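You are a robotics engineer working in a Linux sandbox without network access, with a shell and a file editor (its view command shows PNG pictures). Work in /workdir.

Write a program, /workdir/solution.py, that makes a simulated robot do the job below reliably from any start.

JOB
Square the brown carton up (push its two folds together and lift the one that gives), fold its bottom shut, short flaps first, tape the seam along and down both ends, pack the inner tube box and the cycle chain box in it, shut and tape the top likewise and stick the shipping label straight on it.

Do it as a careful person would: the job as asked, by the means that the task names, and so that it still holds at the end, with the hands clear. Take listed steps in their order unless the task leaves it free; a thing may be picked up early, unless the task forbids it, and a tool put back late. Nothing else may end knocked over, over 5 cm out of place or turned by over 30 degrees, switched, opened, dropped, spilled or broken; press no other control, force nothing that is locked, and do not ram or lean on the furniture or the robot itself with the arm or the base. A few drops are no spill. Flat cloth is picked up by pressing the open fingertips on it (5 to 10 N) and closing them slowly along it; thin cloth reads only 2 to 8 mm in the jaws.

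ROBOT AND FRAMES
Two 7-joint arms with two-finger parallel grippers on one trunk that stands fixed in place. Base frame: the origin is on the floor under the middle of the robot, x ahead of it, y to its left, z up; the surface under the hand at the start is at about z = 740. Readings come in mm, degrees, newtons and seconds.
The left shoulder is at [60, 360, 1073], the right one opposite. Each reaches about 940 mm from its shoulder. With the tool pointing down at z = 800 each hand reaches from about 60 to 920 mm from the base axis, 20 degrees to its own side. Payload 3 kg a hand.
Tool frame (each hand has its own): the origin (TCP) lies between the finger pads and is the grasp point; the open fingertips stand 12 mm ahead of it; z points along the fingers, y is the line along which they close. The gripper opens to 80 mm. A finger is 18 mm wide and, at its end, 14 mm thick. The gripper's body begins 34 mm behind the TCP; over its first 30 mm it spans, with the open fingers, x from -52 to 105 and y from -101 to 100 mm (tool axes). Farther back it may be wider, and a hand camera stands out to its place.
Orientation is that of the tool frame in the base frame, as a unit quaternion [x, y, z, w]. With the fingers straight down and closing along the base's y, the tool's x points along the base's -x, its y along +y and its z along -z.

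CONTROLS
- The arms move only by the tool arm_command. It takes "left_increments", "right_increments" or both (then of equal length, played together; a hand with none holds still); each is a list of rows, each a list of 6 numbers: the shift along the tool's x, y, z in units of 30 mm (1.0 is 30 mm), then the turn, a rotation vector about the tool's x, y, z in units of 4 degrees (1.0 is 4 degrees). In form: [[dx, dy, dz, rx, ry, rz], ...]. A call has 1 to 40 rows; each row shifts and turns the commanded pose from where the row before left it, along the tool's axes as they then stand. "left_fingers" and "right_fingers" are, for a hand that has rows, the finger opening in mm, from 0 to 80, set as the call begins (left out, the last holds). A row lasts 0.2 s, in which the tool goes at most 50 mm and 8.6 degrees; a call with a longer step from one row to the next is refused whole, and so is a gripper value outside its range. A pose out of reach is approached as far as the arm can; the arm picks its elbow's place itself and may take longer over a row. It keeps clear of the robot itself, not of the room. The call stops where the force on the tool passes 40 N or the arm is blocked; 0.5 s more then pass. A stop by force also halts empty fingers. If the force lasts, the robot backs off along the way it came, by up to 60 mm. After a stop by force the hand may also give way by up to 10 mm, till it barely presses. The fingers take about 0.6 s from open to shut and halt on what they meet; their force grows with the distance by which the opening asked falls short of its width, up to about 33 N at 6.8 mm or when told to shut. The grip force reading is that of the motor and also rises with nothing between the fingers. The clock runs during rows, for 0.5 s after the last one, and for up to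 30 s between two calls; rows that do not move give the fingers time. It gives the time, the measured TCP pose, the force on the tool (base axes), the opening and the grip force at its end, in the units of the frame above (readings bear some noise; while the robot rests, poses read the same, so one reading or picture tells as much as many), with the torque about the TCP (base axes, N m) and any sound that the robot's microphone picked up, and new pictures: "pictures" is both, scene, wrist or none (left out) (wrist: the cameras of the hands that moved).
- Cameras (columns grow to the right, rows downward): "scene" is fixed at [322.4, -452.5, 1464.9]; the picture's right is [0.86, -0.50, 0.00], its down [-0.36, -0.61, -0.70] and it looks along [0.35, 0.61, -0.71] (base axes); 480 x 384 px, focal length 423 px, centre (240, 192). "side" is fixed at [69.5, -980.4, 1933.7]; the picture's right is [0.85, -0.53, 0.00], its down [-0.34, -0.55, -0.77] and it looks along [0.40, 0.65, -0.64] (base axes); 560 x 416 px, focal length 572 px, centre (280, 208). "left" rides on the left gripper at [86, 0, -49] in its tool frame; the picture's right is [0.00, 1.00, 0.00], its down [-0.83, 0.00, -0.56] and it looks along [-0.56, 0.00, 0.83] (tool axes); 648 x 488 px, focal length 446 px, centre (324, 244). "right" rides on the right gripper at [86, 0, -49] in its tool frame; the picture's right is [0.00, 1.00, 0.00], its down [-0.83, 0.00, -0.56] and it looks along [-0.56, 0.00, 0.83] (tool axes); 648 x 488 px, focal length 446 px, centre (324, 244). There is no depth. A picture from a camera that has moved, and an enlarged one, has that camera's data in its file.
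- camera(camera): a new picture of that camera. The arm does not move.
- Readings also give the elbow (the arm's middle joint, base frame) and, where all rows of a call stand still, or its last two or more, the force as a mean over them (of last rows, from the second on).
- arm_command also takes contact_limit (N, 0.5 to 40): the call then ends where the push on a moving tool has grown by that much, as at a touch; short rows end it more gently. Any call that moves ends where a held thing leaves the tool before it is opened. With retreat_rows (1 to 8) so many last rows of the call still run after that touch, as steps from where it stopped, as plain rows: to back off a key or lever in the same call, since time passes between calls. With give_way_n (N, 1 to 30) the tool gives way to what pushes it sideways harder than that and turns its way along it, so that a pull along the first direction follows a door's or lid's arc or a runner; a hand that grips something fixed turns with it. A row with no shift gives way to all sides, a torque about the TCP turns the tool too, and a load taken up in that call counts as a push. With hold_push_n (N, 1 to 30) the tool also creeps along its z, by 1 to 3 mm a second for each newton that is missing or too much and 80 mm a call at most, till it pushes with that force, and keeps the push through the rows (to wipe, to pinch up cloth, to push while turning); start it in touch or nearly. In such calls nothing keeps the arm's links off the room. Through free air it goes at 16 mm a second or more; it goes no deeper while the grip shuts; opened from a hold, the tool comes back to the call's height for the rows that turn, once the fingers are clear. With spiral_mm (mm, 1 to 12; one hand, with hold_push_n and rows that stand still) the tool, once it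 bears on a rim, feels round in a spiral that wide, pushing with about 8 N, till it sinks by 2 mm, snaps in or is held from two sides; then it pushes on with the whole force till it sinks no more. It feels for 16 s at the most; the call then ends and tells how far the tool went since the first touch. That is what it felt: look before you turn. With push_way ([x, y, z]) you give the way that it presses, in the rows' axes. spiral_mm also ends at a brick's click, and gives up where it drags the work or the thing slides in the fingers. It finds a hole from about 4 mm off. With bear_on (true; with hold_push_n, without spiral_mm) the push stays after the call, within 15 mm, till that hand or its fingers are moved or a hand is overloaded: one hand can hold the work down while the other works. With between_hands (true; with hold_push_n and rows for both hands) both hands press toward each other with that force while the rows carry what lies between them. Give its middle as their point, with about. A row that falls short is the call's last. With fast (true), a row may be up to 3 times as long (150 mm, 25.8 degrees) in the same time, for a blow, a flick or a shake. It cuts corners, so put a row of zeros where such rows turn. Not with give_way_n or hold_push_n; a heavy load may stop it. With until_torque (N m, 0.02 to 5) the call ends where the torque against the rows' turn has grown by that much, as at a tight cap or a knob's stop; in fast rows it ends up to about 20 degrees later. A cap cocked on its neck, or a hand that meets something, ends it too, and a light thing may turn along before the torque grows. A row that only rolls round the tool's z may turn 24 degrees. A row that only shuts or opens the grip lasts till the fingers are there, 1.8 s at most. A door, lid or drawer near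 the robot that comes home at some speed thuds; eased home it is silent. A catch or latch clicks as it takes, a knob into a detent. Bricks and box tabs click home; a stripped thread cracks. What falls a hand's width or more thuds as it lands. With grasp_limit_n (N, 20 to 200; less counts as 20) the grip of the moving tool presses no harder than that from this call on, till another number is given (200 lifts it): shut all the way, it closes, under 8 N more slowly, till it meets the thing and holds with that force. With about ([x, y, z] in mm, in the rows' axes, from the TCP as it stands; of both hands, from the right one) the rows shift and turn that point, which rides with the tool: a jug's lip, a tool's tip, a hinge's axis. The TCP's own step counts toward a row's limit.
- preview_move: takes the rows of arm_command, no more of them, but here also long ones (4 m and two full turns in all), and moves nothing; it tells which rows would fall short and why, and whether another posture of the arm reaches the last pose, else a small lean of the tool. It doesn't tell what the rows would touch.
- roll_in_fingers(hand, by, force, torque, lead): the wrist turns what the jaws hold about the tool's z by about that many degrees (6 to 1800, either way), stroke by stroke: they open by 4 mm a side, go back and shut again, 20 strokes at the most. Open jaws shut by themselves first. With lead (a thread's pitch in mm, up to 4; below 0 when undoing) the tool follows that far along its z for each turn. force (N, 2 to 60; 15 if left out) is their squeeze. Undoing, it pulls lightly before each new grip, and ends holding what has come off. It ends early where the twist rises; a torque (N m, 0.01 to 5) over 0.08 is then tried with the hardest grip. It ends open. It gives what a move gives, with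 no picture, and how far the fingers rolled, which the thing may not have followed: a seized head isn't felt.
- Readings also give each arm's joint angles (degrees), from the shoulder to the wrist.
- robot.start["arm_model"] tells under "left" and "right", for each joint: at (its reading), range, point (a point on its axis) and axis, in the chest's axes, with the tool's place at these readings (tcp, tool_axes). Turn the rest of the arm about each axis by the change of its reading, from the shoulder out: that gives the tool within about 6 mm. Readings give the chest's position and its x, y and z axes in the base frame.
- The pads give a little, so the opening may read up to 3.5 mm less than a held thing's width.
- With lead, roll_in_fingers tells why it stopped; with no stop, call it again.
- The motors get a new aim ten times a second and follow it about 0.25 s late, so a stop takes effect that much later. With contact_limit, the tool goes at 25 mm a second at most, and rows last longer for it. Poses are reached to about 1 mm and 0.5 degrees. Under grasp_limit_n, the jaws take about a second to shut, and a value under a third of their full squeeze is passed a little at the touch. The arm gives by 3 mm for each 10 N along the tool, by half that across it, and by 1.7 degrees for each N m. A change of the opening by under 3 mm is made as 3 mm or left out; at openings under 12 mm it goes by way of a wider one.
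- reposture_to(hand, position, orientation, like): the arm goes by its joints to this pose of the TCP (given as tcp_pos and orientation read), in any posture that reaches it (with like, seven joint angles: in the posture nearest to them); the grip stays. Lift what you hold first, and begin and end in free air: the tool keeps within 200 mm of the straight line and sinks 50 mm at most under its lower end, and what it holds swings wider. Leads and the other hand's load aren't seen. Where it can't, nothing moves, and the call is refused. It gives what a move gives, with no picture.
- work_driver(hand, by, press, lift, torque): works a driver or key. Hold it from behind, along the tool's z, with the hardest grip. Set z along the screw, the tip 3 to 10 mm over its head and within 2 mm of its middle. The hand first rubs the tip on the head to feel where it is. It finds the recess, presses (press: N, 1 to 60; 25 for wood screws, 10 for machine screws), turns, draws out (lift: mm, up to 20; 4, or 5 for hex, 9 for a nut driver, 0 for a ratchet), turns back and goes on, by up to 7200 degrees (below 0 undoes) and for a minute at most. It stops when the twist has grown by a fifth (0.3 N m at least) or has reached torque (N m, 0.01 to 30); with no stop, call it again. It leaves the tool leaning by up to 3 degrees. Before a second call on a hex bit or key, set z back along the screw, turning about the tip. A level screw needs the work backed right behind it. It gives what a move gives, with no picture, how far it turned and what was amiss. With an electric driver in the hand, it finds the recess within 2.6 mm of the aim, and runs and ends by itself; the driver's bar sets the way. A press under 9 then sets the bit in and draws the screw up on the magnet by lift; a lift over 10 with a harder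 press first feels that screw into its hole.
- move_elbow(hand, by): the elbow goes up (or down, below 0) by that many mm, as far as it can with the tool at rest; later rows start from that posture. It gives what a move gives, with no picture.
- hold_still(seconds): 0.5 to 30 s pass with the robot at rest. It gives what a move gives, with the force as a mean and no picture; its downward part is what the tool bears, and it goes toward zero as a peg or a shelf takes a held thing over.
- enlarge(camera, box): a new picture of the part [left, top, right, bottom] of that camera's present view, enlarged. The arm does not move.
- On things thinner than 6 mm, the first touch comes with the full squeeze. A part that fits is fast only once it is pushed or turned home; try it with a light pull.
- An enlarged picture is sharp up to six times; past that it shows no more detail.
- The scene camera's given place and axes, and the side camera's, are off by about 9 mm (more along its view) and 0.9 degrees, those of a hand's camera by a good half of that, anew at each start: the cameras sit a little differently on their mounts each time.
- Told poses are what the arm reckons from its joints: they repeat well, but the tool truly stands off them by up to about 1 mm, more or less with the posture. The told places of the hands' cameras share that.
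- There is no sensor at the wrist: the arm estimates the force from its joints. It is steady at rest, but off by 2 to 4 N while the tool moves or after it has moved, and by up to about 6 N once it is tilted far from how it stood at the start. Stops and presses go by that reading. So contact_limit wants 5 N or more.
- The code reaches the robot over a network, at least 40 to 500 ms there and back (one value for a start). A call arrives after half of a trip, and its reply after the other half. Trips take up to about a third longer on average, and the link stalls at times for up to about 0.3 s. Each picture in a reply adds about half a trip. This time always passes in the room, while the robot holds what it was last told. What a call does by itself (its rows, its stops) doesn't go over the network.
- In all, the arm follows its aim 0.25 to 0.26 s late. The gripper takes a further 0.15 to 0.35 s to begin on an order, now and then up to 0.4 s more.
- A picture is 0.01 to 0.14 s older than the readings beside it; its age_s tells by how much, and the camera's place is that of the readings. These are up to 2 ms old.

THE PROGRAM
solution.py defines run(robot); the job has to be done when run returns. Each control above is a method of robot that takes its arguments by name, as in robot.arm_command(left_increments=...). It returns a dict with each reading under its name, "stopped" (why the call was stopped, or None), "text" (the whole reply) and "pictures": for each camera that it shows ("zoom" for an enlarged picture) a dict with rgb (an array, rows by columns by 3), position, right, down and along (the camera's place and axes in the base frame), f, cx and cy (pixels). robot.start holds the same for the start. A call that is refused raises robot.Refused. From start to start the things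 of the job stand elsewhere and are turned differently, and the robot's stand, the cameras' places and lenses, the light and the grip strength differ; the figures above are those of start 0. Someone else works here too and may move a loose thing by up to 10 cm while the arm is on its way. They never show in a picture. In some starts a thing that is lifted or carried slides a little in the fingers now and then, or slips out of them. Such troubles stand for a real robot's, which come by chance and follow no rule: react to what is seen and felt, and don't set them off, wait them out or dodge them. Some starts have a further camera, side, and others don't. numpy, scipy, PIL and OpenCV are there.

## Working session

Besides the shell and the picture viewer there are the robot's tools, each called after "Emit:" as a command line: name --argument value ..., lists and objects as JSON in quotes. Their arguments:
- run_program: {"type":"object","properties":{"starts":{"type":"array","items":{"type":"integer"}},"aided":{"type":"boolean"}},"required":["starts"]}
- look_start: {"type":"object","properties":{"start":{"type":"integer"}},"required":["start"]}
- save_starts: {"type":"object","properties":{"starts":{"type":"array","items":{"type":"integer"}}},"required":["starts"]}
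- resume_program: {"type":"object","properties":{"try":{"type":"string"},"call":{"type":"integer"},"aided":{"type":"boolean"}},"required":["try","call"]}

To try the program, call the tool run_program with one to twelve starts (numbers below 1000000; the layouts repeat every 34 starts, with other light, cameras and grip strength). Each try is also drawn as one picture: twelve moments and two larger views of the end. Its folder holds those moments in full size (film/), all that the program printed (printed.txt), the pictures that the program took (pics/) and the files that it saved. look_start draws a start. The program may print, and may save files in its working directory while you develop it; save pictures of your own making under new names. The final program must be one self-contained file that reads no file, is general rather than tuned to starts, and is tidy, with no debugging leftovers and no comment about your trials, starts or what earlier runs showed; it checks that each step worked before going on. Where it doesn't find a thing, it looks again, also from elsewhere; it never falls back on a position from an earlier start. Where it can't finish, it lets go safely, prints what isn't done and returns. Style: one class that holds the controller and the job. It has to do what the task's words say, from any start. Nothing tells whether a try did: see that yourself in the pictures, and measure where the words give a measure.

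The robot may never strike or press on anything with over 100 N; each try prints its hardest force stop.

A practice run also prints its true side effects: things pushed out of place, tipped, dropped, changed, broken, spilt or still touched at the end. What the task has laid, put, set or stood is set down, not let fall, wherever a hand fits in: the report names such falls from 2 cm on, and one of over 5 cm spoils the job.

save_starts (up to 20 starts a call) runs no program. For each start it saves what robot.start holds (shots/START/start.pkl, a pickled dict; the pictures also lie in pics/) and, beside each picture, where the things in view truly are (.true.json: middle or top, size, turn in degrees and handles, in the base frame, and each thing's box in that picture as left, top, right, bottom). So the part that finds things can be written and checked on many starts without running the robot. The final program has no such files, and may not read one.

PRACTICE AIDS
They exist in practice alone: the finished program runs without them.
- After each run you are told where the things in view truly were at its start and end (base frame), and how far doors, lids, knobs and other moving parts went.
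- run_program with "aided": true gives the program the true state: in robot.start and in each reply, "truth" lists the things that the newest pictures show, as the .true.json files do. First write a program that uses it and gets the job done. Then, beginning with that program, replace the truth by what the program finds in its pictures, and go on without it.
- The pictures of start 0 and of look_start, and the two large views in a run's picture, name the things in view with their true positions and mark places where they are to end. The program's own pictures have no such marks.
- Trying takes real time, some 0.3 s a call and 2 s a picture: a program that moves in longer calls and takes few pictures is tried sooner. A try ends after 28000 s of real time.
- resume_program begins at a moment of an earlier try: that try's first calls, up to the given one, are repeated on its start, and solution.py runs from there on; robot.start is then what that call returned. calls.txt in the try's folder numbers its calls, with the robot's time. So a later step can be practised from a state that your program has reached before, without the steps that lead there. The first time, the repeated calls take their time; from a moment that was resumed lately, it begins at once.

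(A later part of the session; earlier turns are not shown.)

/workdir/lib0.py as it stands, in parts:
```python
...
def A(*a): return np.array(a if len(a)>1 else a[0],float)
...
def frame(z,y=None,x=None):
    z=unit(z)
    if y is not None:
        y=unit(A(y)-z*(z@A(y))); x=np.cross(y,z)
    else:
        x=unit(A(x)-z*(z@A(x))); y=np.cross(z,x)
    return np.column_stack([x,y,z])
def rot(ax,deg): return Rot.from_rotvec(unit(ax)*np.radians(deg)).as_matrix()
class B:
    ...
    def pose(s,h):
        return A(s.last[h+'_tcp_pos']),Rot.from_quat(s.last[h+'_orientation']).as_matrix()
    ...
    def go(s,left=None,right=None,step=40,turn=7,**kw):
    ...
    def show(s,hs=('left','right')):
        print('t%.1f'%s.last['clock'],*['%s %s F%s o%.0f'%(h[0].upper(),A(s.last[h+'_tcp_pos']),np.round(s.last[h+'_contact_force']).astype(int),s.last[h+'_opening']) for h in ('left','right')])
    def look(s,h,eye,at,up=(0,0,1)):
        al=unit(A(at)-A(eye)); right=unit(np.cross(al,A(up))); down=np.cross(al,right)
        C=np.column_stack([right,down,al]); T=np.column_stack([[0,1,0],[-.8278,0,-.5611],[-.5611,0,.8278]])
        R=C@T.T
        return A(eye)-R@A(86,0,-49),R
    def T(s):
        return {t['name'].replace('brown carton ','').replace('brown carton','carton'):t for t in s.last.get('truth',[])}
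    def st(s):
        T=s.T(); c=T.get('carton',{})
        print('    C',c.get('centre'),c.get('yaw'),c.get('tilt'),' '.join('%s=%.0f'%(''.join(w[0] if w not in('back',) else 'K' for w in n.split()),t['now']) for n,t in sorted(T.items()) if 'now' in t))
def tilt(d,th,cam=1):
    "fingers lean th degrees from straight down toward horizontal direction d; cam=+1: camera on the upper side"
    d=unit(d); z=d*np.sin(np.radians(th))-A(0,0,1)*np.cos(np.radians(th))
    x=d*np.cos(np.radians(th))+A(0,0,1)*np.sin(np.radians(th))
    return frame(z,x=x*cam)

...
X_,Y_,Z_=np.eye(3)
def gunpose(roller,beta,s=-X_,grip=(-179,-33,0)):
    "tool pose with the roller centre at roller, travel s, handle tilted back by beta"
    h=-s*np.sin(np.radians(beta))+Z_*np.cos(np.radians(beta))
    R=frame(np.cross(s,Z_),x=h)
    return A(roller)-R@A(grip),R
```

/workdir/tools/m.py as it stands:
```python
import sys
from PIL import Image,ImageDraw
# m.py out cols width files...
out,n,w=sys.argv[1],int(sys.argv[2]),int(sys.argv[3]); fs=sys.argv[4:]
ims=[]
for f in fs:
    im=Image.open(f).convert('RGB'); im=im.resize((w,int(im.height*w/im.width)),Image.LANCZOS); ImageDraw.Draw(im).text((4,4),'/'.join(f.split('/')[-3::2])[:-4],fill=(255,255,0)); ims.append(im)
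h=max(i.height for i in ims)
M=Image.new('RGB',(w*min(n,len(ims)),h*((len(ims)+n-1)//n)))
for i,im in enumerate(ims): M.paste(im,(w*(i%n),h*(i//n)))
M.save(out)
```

Emit:
run_program --starts '[0]' --aided true

```text
start 0: the program ran to its end; ended at 32 s after 20 calls; force stops 0; side effects: spares gun is still touched; picture: runs/012_start0/film.png
truly, at the start (base frame, mm): brown carton middle [603.0, 145.0, 742.0], turned -92.0 degrees; inner tube box middle [616.0, 391.0, 764.0], turned 52.0 degrees; brown carton inside top [564.0, 147.0, 818.0], turned -92.0 degrees; cycle chain box middle [508.0, 329.0, 756.0], turned -99.0 degrees; shipping label middle [746.0, 372.0, 815.0], turned -120.0 degrees; brown carton back wall middle [599.0, -4.0, 751.0], turned to 178.0 degrees (shut 90.0, open 0.0); brown carton back bottom flap middle [515.0, -2.0, 751.0], turned to 0.0 degrees (shut 90.0, open 0.0); brown carton right wall middle [598.0, -40.0, 744.0], turned to 2.0 degrees (shut 90.0, open 0.0); brown carton right bottom flap middle [518.0, -37.0, 744.0], turned to -0.0 degrees (shut 90.0, open 0.0); brown carton back top flap middle [682.0, -7.0, 751.0], turned to 0.0 degrees (shut 90.0, open 0.0); brown carton front bottom flap middle [520.0, 148.0, 742.0], turned to 0.0 degrees (shut 90.0, open 0.0); brown carton left wall middle [605.0, 180.0, 748.0], turned to 2.0 degrees (shut 90.0, open 0.0); brown carton left bottom flap middle [525.0, 183.0, 748.0], turned to 0.0 degrees (shut 90.0, open 0.0); brown carton front top flap middle [687.0, 143.0, 742.0], turned to 0.0 degrees (shut 90.0, open 0.0); red tape gun middle [652.0, -233.0, 769.0], turned 5.0 degrees; brown carton left top flap middle [684.0, 178.0, 748.0], turned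 to 0.0 degrees (shut 90.0, open 0.0)
truly, at the end (base frame, mm): brown carton inside top [564.0, 147.0, 818.0], turned -92.0 degrees; cycle chain box middle [508.0, 329.0, 756.0], turned -99.0 degrees; shipping label middle [746.0, 372.0, 815.0], turned -120.0 degrees; red tape gun middle [593.0, -150.0, 881.0], turned 180.0 degrees; brown carton front bottom flap middle [520.0, 148.0, 742.0], turned to 0.0 degrees (shut 90.0, open 0.0); brown carton left bottom flap middle [525.0, 183.0, 748.0], turned to 0.0 degrees (shut 90.0, open 0.0); brown carton left wall middle [605.0, 180.0, 748.0], turned to 2.0 degrees (shut 90.0, open 0.0); brown carton back bottom flap middle [515.0, -2.0, 751.0], turned to 0.0 degrees (shut 90.0, open 0.0); brown carton back wall middle [599.0, -4.0, 751.0], turned to 178.0 degrees (shut 90.0, open 0.0); brown carton front top flap middle [687.0, 143.0, 742.0], turned to 0.0 degrees (shut 90.0, open 0.0); brown carton left top flap middle [684.0, 178.0, 748.0], turned to 0.0 degrees (shut 90.0, open 0.0); brown carton back top flap middle [682.0, -7.0, 751.0], turned to 0.0 degrees (shut 90.0, open 0.0); planet pinion middle [538.0, -415.0, 745.0], turned -76.0 degrees; hub cone middle [638.0, -415.0, 747.0], turned -90.0 degrees; axle nut middle [713.0, -415.0, 744.0], turned -90.0 degrees; planet pinion middle [546.0, -470.0, 745.0], turned -83.0 degrees
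truly, parts that move: brown carton back wall turns from 90 (shut) to 0 (open) degrees: 178 at the start, 178 to 178 on the way, 178 at the end; brown carton back bottom flap turns from 90 (shut) to 0 (open) degrees: 0 at the start, 0 to 0 on the way, 0 at the end; brown carton right wall turns from 90 (shut) to 0 (open) degrees: 2 at the start, 2 to 2 on the way, 2 at the end; brown carton right bottom flap turns from 90 (shut) to 0 (open) degrees: -0 at the start, -0 to -0 on the way, -0 at the end; brown carton back top flap turns from 90 (shut) to 0 (open) degrees: 0 at the start, 0 to 0 on the way, 0 at the end; brown carton front bottom flap turns from 90 (shut) to 0 (open) degrees: 0 at the start, 0 to 0 on the way, 0 at the end; brown carton left wall turns from 90 (shut) to 0 (open) degrees: 2 at the start, 2 to 2 on the way, 2 at the end; brown carton left bottom flap turns from 90 (shut) to 0 (open) degrees: 0 at the start, 0 to 0 on the way, 0 at the end
 -150.1  935.6] F[ 1  7 -2] o22
{'name': 'red tape gun', 'centre': [673.0, -150.0, 895.0], 'size': [307.0, 125.0, 58.0], 'yaw': -179.0, 'tilt': 90, 'foot_top_z': [733.0, 1057.0], 'handles': [[672.0, -150.0, 990.0]]}
t22.3 L [520.3 117.9 900.2] F[3 0 3] o80 R [ 663.  -150.3  925.9] F[ 1  6 -1] o22
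t23.2 L [520.3 117.9 900.2] F[2 0 3] o80 R [ 663.2 -150.2  923. ] F[ 1  6 -1] o22
t24.2 L [520.2 117.9 900.2] F[3 0 3] o80 R [ 663.4 -150.2  922.7] F[1 6 3] o22
t25.2 L [520.1 117.9 900.3] F[3 0 3] o80 R [ 663.3 -150.3  922.4] F[2 4 9] o22
t26.7 L [520.2 117.9 900.2] F[2 0 3] o80 R [ 653.  -150.4  922. ] F[2 6 4] o22
[-0.12, 0.01, -0.1] 22.0
t28.1 L [520.2 117.9 900.2] F[2 0 3] o80 R [ 638.3 -150.4  921.8] F[1 6 5] o22
[-0.38, 0.11, -0.21] 22.0
t29.8 L [520.2 117.9 900.2] F[2 0 3] o80 R [ 613.2 -150.3  921.4] F[4 6 7] o22
[-0.44, 0.16, 0.09] 22.0
t31.8 L [520.2 117.9 900.2] F[3 0 3] o80 R [ 583.5 -150.4  921.4] F[2 4 5] o22
[-0.32, 0.23, -0.03] 22.0
clock: 31.8
left_tcp_pos: [520.2, 117.9, 900.2]
left_orientation: [0.661, 0.661, -0.252, 0.249]
left_contact_force: [2.6, 0.1, 2.8]
left_ft_torque: [0.13, 0.42, 0.04]
left_opening: 80.2
left_finger_force: 0.1
left_joint angles: [23.6, 10.7, -3.2, 136.1, 71.1, 41.7, -128.8]
left_elbow: [190.2, 308.1, 1368.2]
right_tcp_pos: [583.5, -150.4, 921.4]
right_orientation: [0.546, 0.45, 0.451, -0.545]
right_contact_force: [2.3, 4.5, 5.4]
right_ft_torque: [-0.32, 0.23, -0.03]
right_opening: 22.0
right_finger_force: 32.8
right_joint angles: [-6.5, 31.0, 7.3, 121.9, 88.2, 86.7, 38.4]
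right_elbow: [292.0, -375.8, 1302.0]
right joints allow a turn about the tool's z of: [80.0, -240.0]
chest position: [-0.1, -0.1, 1073.1]
chest axes: [[1.0, 0.0, 0.0], [0.0, 1.0, 0.0], [0.0, 0.0, 1.0]]
[{'name': 'inner tube box', 'centre': [616.0, 391.0, 764.0], 'size': [115.0, 52.0, 48.0], 'yaw': 52.0, 'tilt': 0, 'foot_top_z': [740.0, 788.0]}, {'name': 'cycle chain box', 'centre': [508.0, 329.0, 756.0], 'size': [100.0, 54.0, 32.0], 'yaw': -99.0, 'tilt': 0, 'foot_top_z': [740.0, 772.0]}, {'name': 'shipping label', 'centre': [746.0, 372.0, 815.0], 'size': [76.0, 114.0, 0.0], 'yaw': -120.0, 'tilt': 0, 'foot_top_z': [814.0, 816.0]}, {'name': 'red tape gun', 'centre': [593.0, -150.0, 881.0], 'size': [307.0, 125.0, 58.0], 'yaw': 180.0, 'tilt': 90, 'foot_top_z': [718.0, 1043.0], 'handles': [[594.0, -150.0, 976.0]]}, {'name': 'planet pinion', 'centre': [538.0, -415.0, 745.0], 'size': [15.0, 15.0, 10.0], 'yaw': -76.0, 'tilt': 0, 'foot_top_z': [740.0, 750.0]}]
```

```bash
cd /workdir; head -12 runs/012_start0/printed.txt | cut -c1-220; cat runs/012_start0/calls.txt | tr '\n' ';'; python3 tools/m.py v/b.png 3 648 $(ls runs/012_start0/pics/*_left.png | tail -3)
```

```text
t2.3 L [ 479.8  249.3 1049.6] F[0 0 2] o80 R [ 615.  -253.2  869.1] F[1 1 1] o50
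t4.8 L [ 479.8  249.3 1049.6] F[0 0 1] o80 R [ 614.5 -253.8  768.7] F[ 1 -2  2] o50
t7.0 L [ 479.9  249.3 1049.5] F[0 0 1] o80 R [ 614.4 -253.8  768.9] F[ 0 -2  4] o22
32.7
t9.8 L [ 480.1  249.2 1049.5] F[-1 -1  1] o80 R [ 615.1 -253.1  968.9] F[ 2  0 -5] o22
t11.5 L [ 479.9  249.3 1049.5] F[-1 -1  1] o80 R [ 614.8 -253.3  969. ] F[ 2  0 -4] o22
[-0.24, 0.42, 0.06]
{'name': 'red tape gun', 'centre': [652.0, -232.0, 969.0], 'size': [307.0, 125.0, 58.0], 'yaw': 5.0, 'tilt': 0, 'foot_top_z': [940.0, 998.0], 'handles': [[560.0, -258.0, 969.0]]}
t16.5 L [520.3 117.9 900. ] F[3 0 3] o80 R [ 683.9 -150.8 1029.9] F[-1  4 -5] o22
t18.2 L [520.3 117.9 900.2] F[3 0 3] o80 R [ 683.7 -150.9 1029.7] F[-1  4 -5] o22
[-0.21, -0.39, -0.1] [-6.6, 30.5, 8.1, 104.6, 87.5, 86.9, 54.9]
t20.4 L [520.2 117.9 900.2] F[3 0 3] o80 R [ 662.8 -150.1  935.6] F[ 1  7 -2] o22
1 2.3 s arm_command;2 4.8 s arm_command;3 7.0 s arm_command;4 9.8 s arm_command;5 11.5 s hold_still;6 11.8 s camera;7 16.5 s arm_command;8 18.2 s hold_still;9 20.4 s arm_command;10 20.8 s camera;11 22.3 s arm_command;12 23.2 s arm_command;13 24.2 s arm_command;14 25.2 s arm_command;15 25.4 s camera;16 26.7 s arm_command;17 28.1 s arm_command;18 29.8 s arm_command;19 31.8 s arm_command;20 32.0 s camera;
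```

View /workdir/v/b.png

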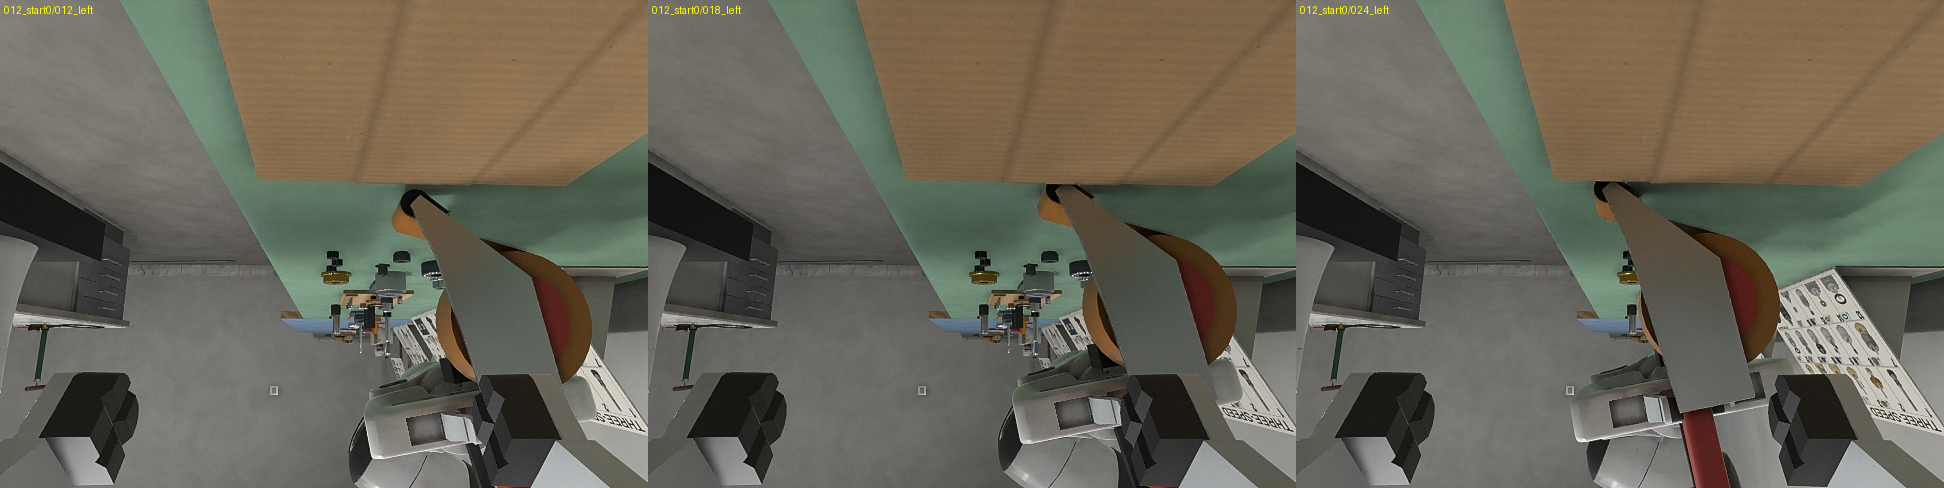

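```bash
cd /workdir; cat lib0.py > solution.py; cat >> solution.py <<'E'
def run(robot):
    b=B(robot)
    pl,Rl=b.cmd['left']; RL=tilt(-Y_,20,1)
    b.go(right=[gunpose((520,-150,800),10)],left=[(A(600,215,850),RL)],step=20)
    b.go(right=[gunpose((690,-20,800),10),gunpose((690,-20,772),10)],left=[(A(600,215,768),RL)],step=12)
    b.go(left=[(A(600,215,762),RL)],step=3,hold_push_n=12,bear_on=True,push_way=list(RL.T@-Z_))
    b.go(left=[(A(600,215,762),RL)]*6,step=3,hold_push_n=12,bear_on=True,push_way=list(RL.T@-Z_)); print(b.last['text'][-300:])
    for z in (767,764,762):
        b.go(right=[gunpose((690,-20,z),10)],step=3)
    for x in (680,660,630,600):
        b.go(right=[gunpose((x,-20,762),10)],step=5); print(b.last['right_ft_torque'],b.last['right_opening'])
    b.pic('side'); robot.enlarge(camera='side',box=[160,200,360,350]); print([t for t in b.last['truth'] if 'ape' in t['name']])
    b.cmd['left']=b.pose('left')
    pl,Rl=b.look('left',A(630,290,900),A(630,-20,790),up=(0,0,-1))
    b.go(left=[(A(600,215,850),RL),(pl,Rl)],step=20); b.pic('left'); robot.enlarge(camera='left',box=[200,120,450,308])
E
```

```text
(no output)
```

Emit:
resume_program --try "012_start0" --call 20 --aided true

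```text
start 0: the program ran to its end; ended at 65 s after 16 calls; force stops 0; side effects: spares gun is still touched; picture: runs/013_start0/film.png
truly, at the start (base frame, mm): brown carton middle [603.0, 145.0, 742.0], turned -92.0 degrees; inner tube box middle [616.0, 391.0, 764.0], turned 52.0 degrees; brown carton inside top [564.0, 147.0, 818.0], turned -92.0 degrees; cycle chain box middle [508.0, 329.0, 756.0], turned -99.0 degrees; shipping label middle [746.0, 372.0, 815.0], turned -120.0 degrees; brown carton back wall middle [599.0, -4.0, 751.0], turned to 178.0 degrees (shut 90.0, open 0.0); brown carton back bottom flap middle [515.0, -2.0, 751.0], turned to 0.0 degrees (shut 90.0, open 0.0); brown carton right wall middle [598.0, -40.0, 744.0], turned to 2.0 degrees (shut 90.0, open 0.0); brown carton right bottom flap middle [518.0, -37.0, 744.0], turned to -0.0 degrees (shut 90.0, open 0.0); brown carton back top flap middle [682.0, -7.0, 751.0], turned to 0.0 degrees (shut 90.0, open 0.0); brown carton front bottom flap middle [520.0, 148.0, 742.0], turned to 0.0 degrees (shut 90.0, open 0.0); brown carton left wall middle [605.0, 180.0, 748.0], turned to 2.0 degrees (shut 90.0, open 0.0); brown carton left bottom flap middle [525.0, 183.0, 748.0], turned to 0.0 degrees (shut 90.0, open 0.0); brown carton front top flap middle [687.0, 143.0, 742.0], turned to 0.0 degrees (shut 90.0, open 0.0); red tape gun middle [652.0, -233.0, 769.0], turned 5.0 degrees; brown carton left top flap middle [684.0, 178.0, 748.0], turned to 0.0 degrees (shut 90.0, open 0.0)
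truly, at the end (base frame, mm): inner tube box middle [616.0, 391.0, 764.0], turned 52.0 degrees; brown carton inside top [564.0, 144.0, 822.0], turned -92.0 degrees; cycle chain box middle [508.0, 329.0, 756.0], turned -99.0 degrees; shipping label middle [746.0, 372.0, 815.0], turned -120.0 degrees; red tape gun middle [674.0, -20.0, 893.0], turned 179.0 degrees; brown carton left wall middle [605.0, 180.0, 753.0], turned to 2.0 degrees (shut 90.0, open 0.0); brown carton left top flap middle [685.0, 177.0, 753.0], turned to 0.0 degrees (shut 90.0, open 0.0); brown carton front top flap middle [687.0, 142.0, 746.0], turned to 0.0 degrees (shut 90.0, open 0.0); brown carton back top flap middle [682.0, -8.0, 749.0], turned to 0.4 degrees (shut 90.0, open 0.0); brown carton left bottom flap middle [525.0, 183.0, 753.0], turned to 0.3 degrees (shut 90.0, open 0.0); brown carton back wall middle [599.0, -5.0, 749.0], turned to 178.0 degrees (shut 90.0, open 0.0); brown carton front bottom flap middle [520.0, 148.0, 746.0], turned to 0.0 degrees (shut 90.0, open 0.0); brown carton back bottom flap middle [515.0, -2.0, 749.0], turned to 0.0 degrees (shut 90.0, open 0.0); label feeder middle [769.0, 359.0, 777.0], turned -120.0 degrees; carton leaflet middle [1018.0, 32.0, 873.0], turned -88.0 degrees; hub cone middle [638.0, -415.0, 747.0], turned -90.0 degrees
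truly, parts that move: brown carton back wall turns from 90 (shut) to 0 (open) degrees: 178 at the start, 178 to 178 on the way, 178 at the end; brown carton back bottom flap turns from 90 (shut) to 0 (open) degrees: 0 at the start, 0 to 0 on the way, 0 at the end; brown carton right wall turns from 90 (shut) to 0 (open) degrees: 2 at the start, 2 to 2 on the way, 2 at the end; brown carton right bottom flap turns from 90 (shut) to 0 (open) degrees: -0 at the start, -0 to -0 on the way, 0 at the end; brown carton back top flap turns from 90 (shut) to 0 (open) degrees: 0 at the start, 0 to 0.6 on the way, 0.4 at the end; brown carton front bottom flap turns from 90 (shut) to 0 (open) degrees: 0 at the start, 0 to 0 on the way, 0 at the end; brown carton left wall turns from 90 (shut) to 0 (open) degrees: 2 at the start, 2 to 2 on the way, 2 at the end; brown carton left bottom flap turns from 90 (shut) to 0 (open) degrees: 0 at the start, 0 to 0.3 on the way, 0.3 at the end
t38.2 L [600.3 214.9 850.6] F[ 2 -1  2] o80 R [ 582.2 -150.6  967.5] F[ 0  3 -5] o22
t43.1 L [600.4 215.2 768.4] F[ 2 -1  1] o80 R [752.2 -19.8 941.7] F[ 1  4 -5] o22
t44.3 L [600.4 215.  762.3] F[-5  1 22] o80 R [751.7 -20.1 942. ] F[ 1  4 -5] o22
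t46.3 L [600.5 215.  762.6] F[-1  0 11] o80 R [752.  -20.1 941.7] F[ 1  4 -5] o22
ight_finger_force: 32.9
right_joint angles: [5.0, 53.3, 10.1, 79.4, 91.5, 76.3, 56.0]
right_elbow: [359.0, -319.0, 1197.1]
left joints allow a turn about the tool's z of: [340.0, -70.0]
chest position: [-0.2, -0.2, 1073.1]
chest axes: [[1.0, 0.0, 0.0001], [0.0, 1.0, 0.0001], [-0.0001, -0.0001, 1.0]]
t47.4 L [600.6 215.  762.5] F[-2  1 14] o80 R [752.2 -20.7 936.7] F[ 1  4 -4] o22
t48.4 L [600.6 215.  762.5] F[-2  0 13] o80 R [752.4 -20.5 935.8] F[2 4 2] o22
t49.3 L [600.6 215.  762.6] F[-1  0 13] o80 R [753.  -20.6 935.4] F[2 4 5] o22
t50.5 L [600.6 215.  762.6] F[-1  0 13] o80 R [742.6 -19.7 935.7] F[1 6 5] o22
[-0.39, 0.3, -0.05] 22.0
t52.1 L [600.7 215.  762.6] F[ 0  0 12] o80 R [723.1 -19.8 935.7] F[2 7 8] o22
[-0.48, 0.17, -0.21] 22.0
t54.0 L [600.7 215.  762.6] F[-1  0 12] o80 R [693.5 -19.5 935.3] F[1 4 8] o22
[-0.23, 0.23, -0.29] 22.0
t56.0 L [600.8 215.  762.6] F[-1  0 12] o80 R [663.9 -19.8 934.8] F[3 4 8] o22
[-0.25, 0.26, -0.08] 22.0
[{'name': 'red tape gun', 'centre': [674.0, -19.0, 894.0], 'size': [307.0, 125.0, 58.0], 'yaw': 180.0, 'tilt': 90, 'foot_top_z': [732.0, 1057.0], 'handles': [[674.0, -19.0, 989.0]]}]
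t63.7 L [628.4 191.2 907.8] F[ 1 -2  2] o80 R [663.4 -20.2 933.5] F[1 4 5] o22
```

```bash
cd /workdir; cat > tools/last.sh <<'E'
#!/bin/bash
# last.sh n cols width [glob]
d=$(ls -d runs/* | tail -1); python3 tools/m.py v/b.png $2 $3 $(ls $d/pics/*${4:-}.png | tail -$1); echo $d
E
chmod +x tools/last.sh; tools/last.sh 3 3 600
```

```text
runs/013_start0
```

View /workdir/v/b.png

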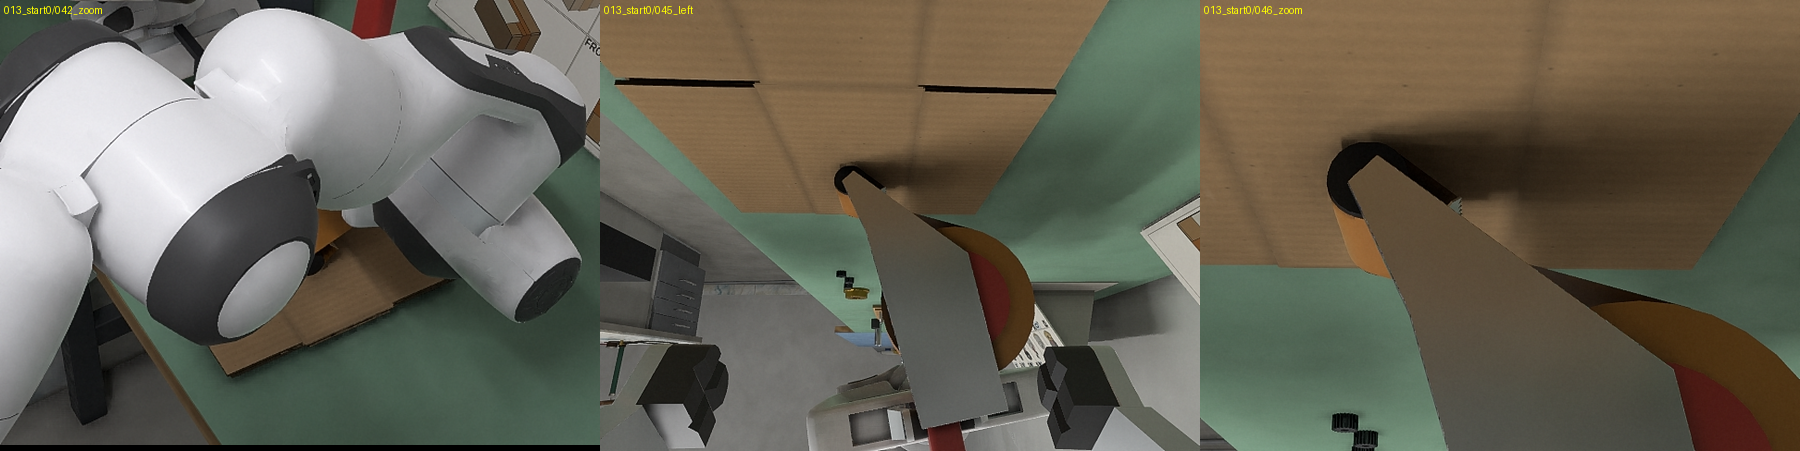

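```bash
cd /workdir
cat runs/011_start9/calls.txt | sed -n 22,27p; cat lib0.py > solution.py; cat >> solution.py <<'E'
def run(robot):
    b=B(robot)
    b.pic('side'); T=b.T(); t=T['back bottom flap']; H=A(t['pivot'])
    yaw=T['carton']['yaw']; u=rot(Z_,yaw)@X_; v=np.cross(Z_,u)   # v: toward the top flaps
    g=H-v*(75-12)-u*70
    R=frame(v,x=u)
    p0,R0=b.cmd['right']
    b.go(right=[(g-v*70+Z_*80,rot(u,-45)@R),(g-v*50,R)],left=[(A(400,380,1100),None)],right_fingers=40); print(b.last['right_joint angles'])
    b.go(right=[(g,R)],step=10)
    b.go(right=[(g,R)]*4,right_fingers=0); b.st()
    way=[(g+Z_*30,R)]
    for a in range(15,91,15):
        way.append((g+Z_*(30+85*np.sin(np.radians(min(90,a*1.6))))+v*a*1.2,rot(u,-a)@R))
    b.go(right=way,step=20,turn=5); b.st(); print(b.last['right_joint angles']); b.pic('side'); b.st()
    p,R=way[-1]
    R2=rot(Z_,-90-(yaw+90))@R; p2=A(650,0,1000)
    b.go(right=[(p2,R2)],step=20); b.st(); print(b.last['right_joint angles'])
    b.go(right=[(A(650,0,968),R2)],step=8); b.pic('side'); b.st()
    print([ (n,t['centre'],t['pivot']) for n,t in b.T().items() if 'pivot' in t])
E
```

```text
22 40.3 s hold_still
23 41.9 s arm_command
24 46.5 s arm_command
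25 46.8 s camera
26 50.4 s arm_command
27 53.2 s arm_command
```

Emit:
resume_program --try "011_start9" --call 24 --aided true

```text
start 9: the program ran to its end; ended at 66 s after 9 calls; force stops 0; side effects: spares carton back bottom is still touched; picture: runs/014_start9/film.png
truly, at the start (base frame, mm): brown carton middle [578.0, 195.0, 742.0], turned -90.0 degrees; inner tube box middle [561.0, 505.0, 764.0], turned -116.0 degrees; brown carton inside top [538.0, 195.0, 818.0], turned -90.0 degrees; cycle chain box middle [463.0, 425.0, 756.0], turned -95.0 degrees; shipping label middle [683.0, 435.0, 815.0], turned -90.0 degrees; brown carton back bottom flap middle [494.0, 45.0, 751.0], turned to 0.0 degrees (shut 90.0, open 0.0); brown carton back wall middle [578.0, 45.0, 751.0], turned to 178.0 degrees (shut 90.0, open 0.0); brown carton front bottom flap middle [494.0, 195.0, 742.0], turned to 0.0 degrees (shut 90.0, open 0.0); brown carton left bottom flap middle [498.0, 230.0, 748.0], turned to 0.0 degrees (shut 90.0, open 0.0); brown carton left wall middle [578.0, 230.0, 748.0], turned to 2.0 degrees (shut 90.0, open 0.0); brown carton back top flap middle [662.0, 45.0, 751.0], turned to 0.0 degrees (shut 90.0, open 0.0); brown carton front top flap middle [662.0, 195.0, 742.0], turned to 0.0 degrees (shut 90.0, open 0.0); red tape gun middle [602.0, -183.0, 769.0], turned 5.0 degrees; brown carton left top flap middle [658.0, 230.0, 748.0], turned to 0.0 degrees (shut 90.0, open 0.0)
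truly, at the end (base frame, mm): brown carton middle [648.0, 138.0, 864.0], turned 180.0 degrees; inner tube box middle [561.0, 505.0, 764.0], turned -116.0 degrees; brown carton inside top [649.0, 61.0, 903.0], turned 180.0 degrees; cycle chain box middle [463.0, 425.0, 756.0], turned -95.0 degrees; shipping label middle [683.0, 435.0, 815.0], turned -90.0 degrees; brown carton back bottom flap middle [581.0, 1.0, 948.0], turned to 0.7 degrees (shut 90.0, open 0.0); brown carton left bottom flap middle [727.0, 67.0, 941.0], turned to 0.0 degrees (shut 90.0, open 0.0); brown carton back wall middle [579.0, 1.0, 864.0], turned to 117.3 degrees (shut 90.0, open 0.0); brown carton front bottom flap middle [650.0, 137.0, 948.0], turned to 0.0 degrees (shut 90.0, open 0.0); brown carton left wall middle [725.0, 68.0, 861.0], turned to 62.7 degrees (shut 90.0, open 0.0); brown carton right bottom flap middle [504.0, 70.0, 947.0], turned to 0.0 degrees (shut 90.0, open 0.0); brown carton right wall middle [502.0, 71.0, 867.0], turned to 62.7 degrees (shut 90.0, open 0.0); brown carton back top flap middle [576.0, 2.0, 780.0], turned to -1.2 degrees (shut 90.0, open 0.0); brown carton left top flap middle [723.0, 69.0, 781.0], turned to -0.2 degrees (shut 90.0, open 0.0); brown carton front top flap middle [646.0, 138.0, 780.0], turned to 1.8 degrees (shut 90.0, open 0.0); brown carton right top flap middle [500.0, 72.0, 787.0], turned to 0.4 degrees (shut 90.0, open 0.0)
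truly, parts that move: brown carton back bottom flap turns from 90 (shut) to 0 (open) degrees: 0 at the start, -19.1 to 0.7 on the way, 0.7 at the end; brown carton back wall turns from 90 (shut) to 0 (open) degrees: 178 at the start, 88.4 to 178 on the way, 117.3 at the end; brown carton front bottom flap turns from 90 (shut) to 0 (open) degrees: 0 at the start, 0 to 0 on the way, 0 at the end; brown carton left bottom flap turns from 90 (shut) to 0 (open) degrees: 0 at the start, 0 to 0 on the way, 0 at the end; brown carton left wall turns from 90 (shut) to 0 (open) degrees: 2 at the start, 2 to 91.6 on the way, 62.7 at the end; brown carton back top flap turns from 90 (shut) to 0 (open) degrees: 0 at the start, -3.5 to 0.1 on the way, -1.2 at the end; brown carton front top flap turns from 90 (shut) to 0 (open) degrees: 0 at the start, 0 to 1.8 on the way, 1.8 at the end; brown carton left top flap turns from 90 (shut) to 0 (open) degrees: 0 at the start, -0.2 to 0 on the way, -0.2 at the end
t50.6 L [ 400.1  380.6 1099.8] F[ 1  0 -1] o40 R [413.5  37.5 891.3] F[-3  4 -3] o40
[50.2, 26.7, 17.6, 139.0, -117.1, 90.0, 72.8]
t52.4 L [ 400.   380.7 1099.8] F[ 1  0 -1] o40 R [464.1  38.9 891.3] F[-1  3 -4] o40
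t54.4 L [ 400.   380.6 1099.8] F[ 1  1 -1] o40 R [464.2  38.7 891.8] F[-1  3 -2] o3
    C [574.0, 6.0, 742.0] -88.0 0 Kbf=0 Ktf=0 Kw=103 fbf=0 ftf=0 lbf=0 ltf=0 lw=77 rbf=0 rtf=1 rw=77
t59.9 L [ 399.9  380.6 1099.9] F[ 2  0 -1] o40 R [ 572.2   44.3 1007.5] F[2 1 1] o3
    C [480.0, 63.0, 857.0] -87.0 68 Kbf=-19 Ktf=-4 Kw=130 fbf=0 ftf=1 lbf=0 ltf=-0 lw=50 rbf=0 rtf=8 rw=50
[18.4, 22.6, 22.9, 99.4, -11.0, 59.7, -47.7]
    C [480.0, 63.0, 857.0] -87.0 68 Kbf=-19 Ktf=-4 Kw=130 fbf=0 ftf=1 lbf=0 ltf=-0 lw=50 rbf=0 rtf=8 rw=50
t64.2 L [ 400.2  380.6 1099.8] F[2 0 0] o40 R [650.9   0.4 999. ] F[ 1 -1 -1] o3
    C [643.0, 130.0, 873.0] -180.0 83 Kbf=-7 Ktf=-1 Kw=117 fbf=0 ftf=1 lbf=0 ltf=-0 lw=63 rbf=0 rtf=0 rw=63
[25.7, 29.2, 7.1, 88.3, -4.2, 62.9, 33.4]
t65.8 L [ 399.9  380.6 1099.9] F[2 0 0] o40 R [651.1   0.2 971.3] F[0 0 6] o3
    C [648.0, 138.0, 864.0] 180.0 91 Kbf=1 Ktf=-1 Kw=117 fbf=0 ftf=2 lbf=0 ltf=-0 lw=63 rbf=0 rtf=0 rw=63
[('back bottom flap', [581.0, 1.0, 948.0], [580.0, 1.0, 910.0]), ('left bottom flap', [727.0, 67.0, 941.0], [726.0, 68.0, 903.0]), ('back wall', [579.0, 1.0, 864.0], [469.0, 4.0, 867.0]), ('front bottom flap', [650.0, 137.0, 948.0], [649.0, 137.0, 910.0]), ('left wall', [725.0, 68.0, 861.0], [689.0, 2.0, 861.0]), ('right bottom flap', [504.0, 70.0, 947.0], [503.0, 70.0, 909.0]), ('right wall', [502.0, 71.0, 867.0], [538.0, 137.0, 867.0]), ('back top flap', [576.0, 2.0, 780.0], [577.0, 2.0, 819.0]), ('left top flap', [723.0, 69.0, 781.0], [724.0, 69.0, 820.0]), ('front top flap', [646.0, 138.0, 780.0], [647.0, 139.0, 819.0]), ('right top flap', [500.0, 72.0, 787.0], [501.0, 72.0, 825.0])]
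```

```bash
cd /workdir; tools/last.sh 3 3 560
```

```text
runs/014_start9
```

View /workdir/v/b.png

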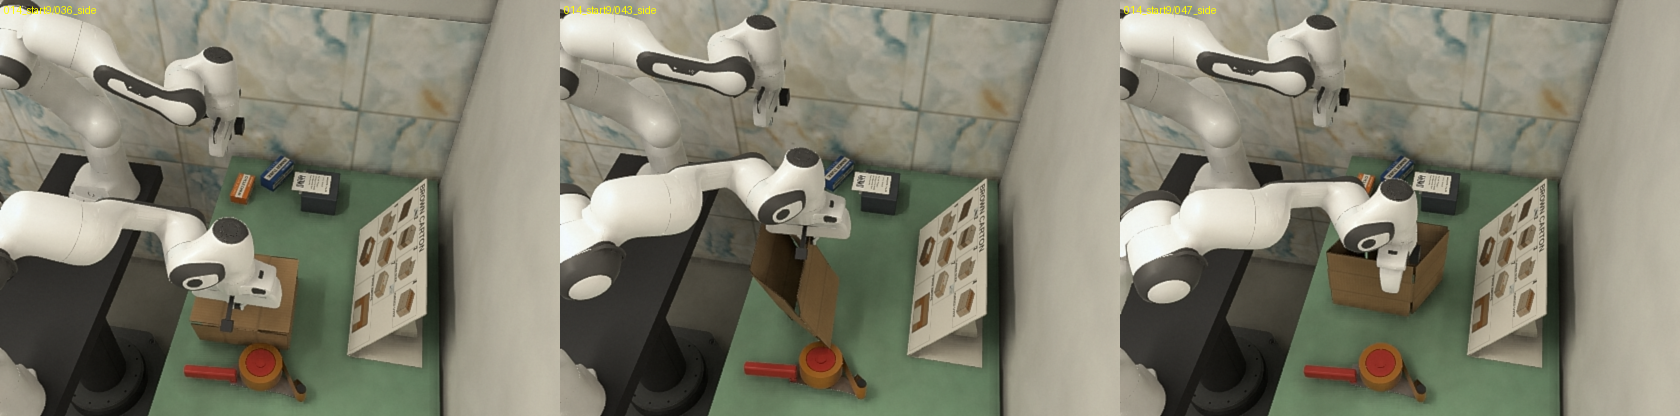

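```bash
cd /workdir; cat lib0.py > solution.py; cat >> solution.py <<'E'
def run(robot):
    b=B(robot); b.quiet=True
    pr,RR=b.cmd['right']; pr=A(651,0.5,972)
    RL=tilt(X_,20,-1)
    def poses(ph,ph0=62.7):
        d=150*A(np.cos(np.radians(ph))-np.cos(np.radians(ph0)),np.sin(np.radians(ph))-np.sin(np.radians(ph0)),0)
        return A(565,137,974)+d*A(.6,.5,0),pr-d*A(.4,.5,0)
    l,r=poses(62.7)
    b.go(left=[(l+A(-60,60,90),RL),(l+Z_*50,RL)],right=[(pr,RR)],left_fingers=60)
    b.go(left=[(l,RL)],step=10); b.go(left=[(l,RL)]*4,left_fingers=0); b.show(); b.st()
    cur=62.7
    def to(ph):
        nonlocal cur
        w=[poses(a) for a in np.linspace(cur,ph,int(abs(ph-cur)/4)+2)[1:]]; cur=ph
        b.go(left=[(l,RL) for l,r in w],right=[(r,RR) for l,r in w])
    def ang():
        t=b.T(); return t['left wall']['now'] if 'left wall' in t else 180-t['back wall']['now']
    for top,back in ((90,75),(110,85),(125,90),(138,95)):
        to(top); b.show(); a=ang(); to(back)
        b.go(left=[b.cmd['left']]*3,left_fingers=50); print('  top',top,a,'rest',ang()); b.last=robot.hold_still(seconds=4); print('   later',ang())
        if top<138: b.go(left=[b.cmd['left']]*4,left_fingers=0)
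    b.go(right=[b.cmd['right']]*3,right_fingers=50); b.st()
    b.go(left=[(b.cmd['left'][0]+Z_*60,None)],right=[(b.cmd['right'][0]+Z_*60,None)],step=15); b.pic('side'); b.st()
    print([ (n,t['centre'],t['pivot']) for n,t in b.T().items() if 'pivot' in t and 'top' not in n])
E
```

```text
(no output)
```

Emit:
resume_program --try "014_start9" --call 33 --aided true

```text
start 9: the program ran to its end; ended at 136 s after 25 calls; force stops 0; side effects: none; picture: runs/015_start9/film.png
truly, at the start (base frame, mm): brown carton middle [578.0, 195.0, 742.0], turned -90.0 degrees; inner tube box middle [561.0, 505.0, 764.0], turned -116.0 degrees; brown carton inside top [538.0, 195.0, 818.0], turned -90.0 degrees; cycle chain box middle [463.0, 425.0, 756.0], turned -95.0 degrees; shipping label middle [683.0, 435.0, 815.0], turned -90.0 degrees; brown carton back bottom flap middle [494.0, 45.0, 751.0], turned to 0.0 degrees (shut 90.0, open 0.0); brown carton back wall middle [578.0, 45.0, 751.0], turned to 178.0 degrees (shut 90.0, open 0.0); brown carton front bottom flap middle [494.0, 195.0, 742.0], turned to 0.0 degrees (shut 90.0, open 0.0); brown carton left bottom flap middle [498.0, 230.0, 748.0], turned to 0.0 degrees (shut 90.0, open 0.0); brown carton left wall middle [578.0, 230.0, 748.0], turned to 2.0 degrees (shut 90.0, open 0.0); brown carton back top flap middle [662.0, 45.0, 751.0], turned to 0.0 degrees (shut 90.0, open 0.0); brown carton front top flap middle [662.0, 195.0, 742.0], turned to 0.0 degrees (shut 90.0, open 0.0); red tape gun middle [602.0, -183.0, 769.0], turned 5.0 degrees; brown carton left top flap middle [658.0, 230.0, 748.0], turned to 0.0 degrees (shut 90.0, open 0.0)
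truly, at the end (base frame, mm): brown carton middle [657.0, 141.0, 861.0], turned 180.0 degrees; inner tube box middle [561.0, 505.0, 764.0], turned -116.0 degrees; brown carton inside top [657.0, 64.0, 901.0], turned 180.0 degrees; shipping label middle [683.0, 435.0, 815.0], turned -90.0 degrees; brown carton back bottom flap middle [615.0, -10.0, 945.0], turned to -4.1 degrees (shut 90.0, open 0.0); brown carton left bottom flap middle [748.0, 66.0, 941.0], turned to 0.0 degrees (shut 90.0, open 0.0); brown carton right bottom flap middle [524.0, 68.0, 941.0], turned to 0.4 degrees (shut 90.0, open 0.0); brown carton front bottom flap middle [657.0, 142.0, 945.0], turned to -1.2 degrees (shut 90.0, open 0.0); brown carton back wall middle [615.0, -7.0, 861.0], turned to 106.1 degrees (shut 90.0, open 0.0); brown carton left wall middle [748.0, 66.0, 861.0], turned to 73.9 degrees (shut 90.0, open 0.0); brown carton right wall middle [524.0, 68.0, 861.0], turned to 73.9 degrees (shut 90.0, open 0.0); brown carton back top flap middle [615.0, -6.0, 778.0], turned to 1.4 degrees (shut 90.0, open 0.0); brown carton left top flap middle [748.0, 66.0, 782.0], turned to -0.2 degrees (shut 90.0, open 0.0); brown carton right top flap middle [524.0, 68.0, 782.0], turned to 0.3 degrees (shut 90.0, open 0.0); brown carton front top flap middle [657.0, 141.0, 778.0], turned to -0.0 degrees (shut 90.0, open 0.0); red tape gun middle [602.0, -184.0, 769.0], turned 5.0 degrees
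truly, parts that move: brown carton back bottom flap turns from 90 (shut) to 0 (open) degrees: 0 at the start, -19.1 to 0.7 on the way, -4.1 at the end; brown carton back wall turns from 90 (shut) to 0 (open) degrees: 178 at the start, 54.2 to 178 on the way, 106.1 at the end; brown carton front bottom flap turns from 90 (shut) to 0 (open) degrees: 0 at the start, -10.1 to 0 on the way, -1.2 at the end; brown carton left bottom flap turns from 90 (shut) to 0 (open) degrees: 0 at the start, 0 to 0 on the way, 0 at the end; brown carton left wall turns from 90 (shut) to 0 (open) degrees: 2 at the start, 2 to 125.8 on the way, 73.9 at the end; brown carton back top flap turns from 90 (shut) to 0 (open) degrees: 0 at the start, -3.5 to 1.4 on the way, 1.4 at the end; brown carton front top flap turns from 90 (shut) to 0 (open) degrees: 0 at the start, -1.4 to 3 on the way, -0 at the end; brown carton left top flap turns from 90 (shut) to 0 (open) degrees: 0 at the start, -0.2 to 0 on the way, -0.2 at the end
t72.9 L [541.2 158.3 991.6] F[-2 -4  2] o2 R [651.2   1.4 970.6] F[1 0 4] o3
    C [644.0, 145.0, 861.0] 178.0 90 Kbf=-1 Ktf=-1 Kw=113 fbf=-8 ftf=3 lbf=0 ltf=-0 lw=67 rbf=1 rtf=0 rw=67
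t75.1 L [501.1 166.7 991.6] F[ 2 -6  2] o2 R [677.6  -5.9 970.4] F[-1  4  4] o4
  top 90 93.8 rest 77.7
   later 77.6
t89.8 L [471.9 162.3 992.6] F[ 5 -4  5] o2 R [697.5  -1.2 970.4] F[-3  2  2] o3
  top 110 112.9 rest 87.2
   later 86.7
t105.2 L [451.  153.8 993.1] F[ 7 -3  6] o2 R [711.3   8.6 970.3] F[-5  2  3] o3
  top 125 125.8 rest 91.3
   later 91.0
t121.0 L [433.6 143.6 989.7] F[3 0 1] o0 R [723.1  16.  970.6] F[ 0 -4  4] o3
  top 138 101.3 rest 74.0
   later 74.0
    C [657.0, 141.0, 861.0] 180.0 90 Kbf=-4 Ktf=1 Kw=106 fbf=-1 ftf=-0 lbf=0 ltf=-0 lw=74 rbf=0 rtf=0 rw=74
    C [657.0, 141.0, 861.0] 180.0 90 Kbf=-4 Ktf=1 Kw=106 fbf=-1 ftf=-0 lbf=0 ltf=-0 lw=74 rbf=0 rtf=0 rw=74
[('back bottom flap', [615.0, -10.0, 945.0], [615.0, -7.0, 907.0]), ('left bottom flap', [748.0, 66.0, 941.0], [748.0, 66.0, 903.0]), ('right bottom flap', [524.0, 68.0, 941.0], [524.0, 68.0, 903.0]), ('front bottom flap', [657.0, 142.0, 945.0], [657.0, 141.0, 907.0]), ('back wall', [615.0, -7.0, 861.0], [505.0, -4.0, 861.0]), ('left wall', [748.0, 66.0, 861.0], [725.0, -6.0, 861.0]), ('right wall', [524.0, 68.0, 861.0], [547.0, 140.0, 861.0])]
```

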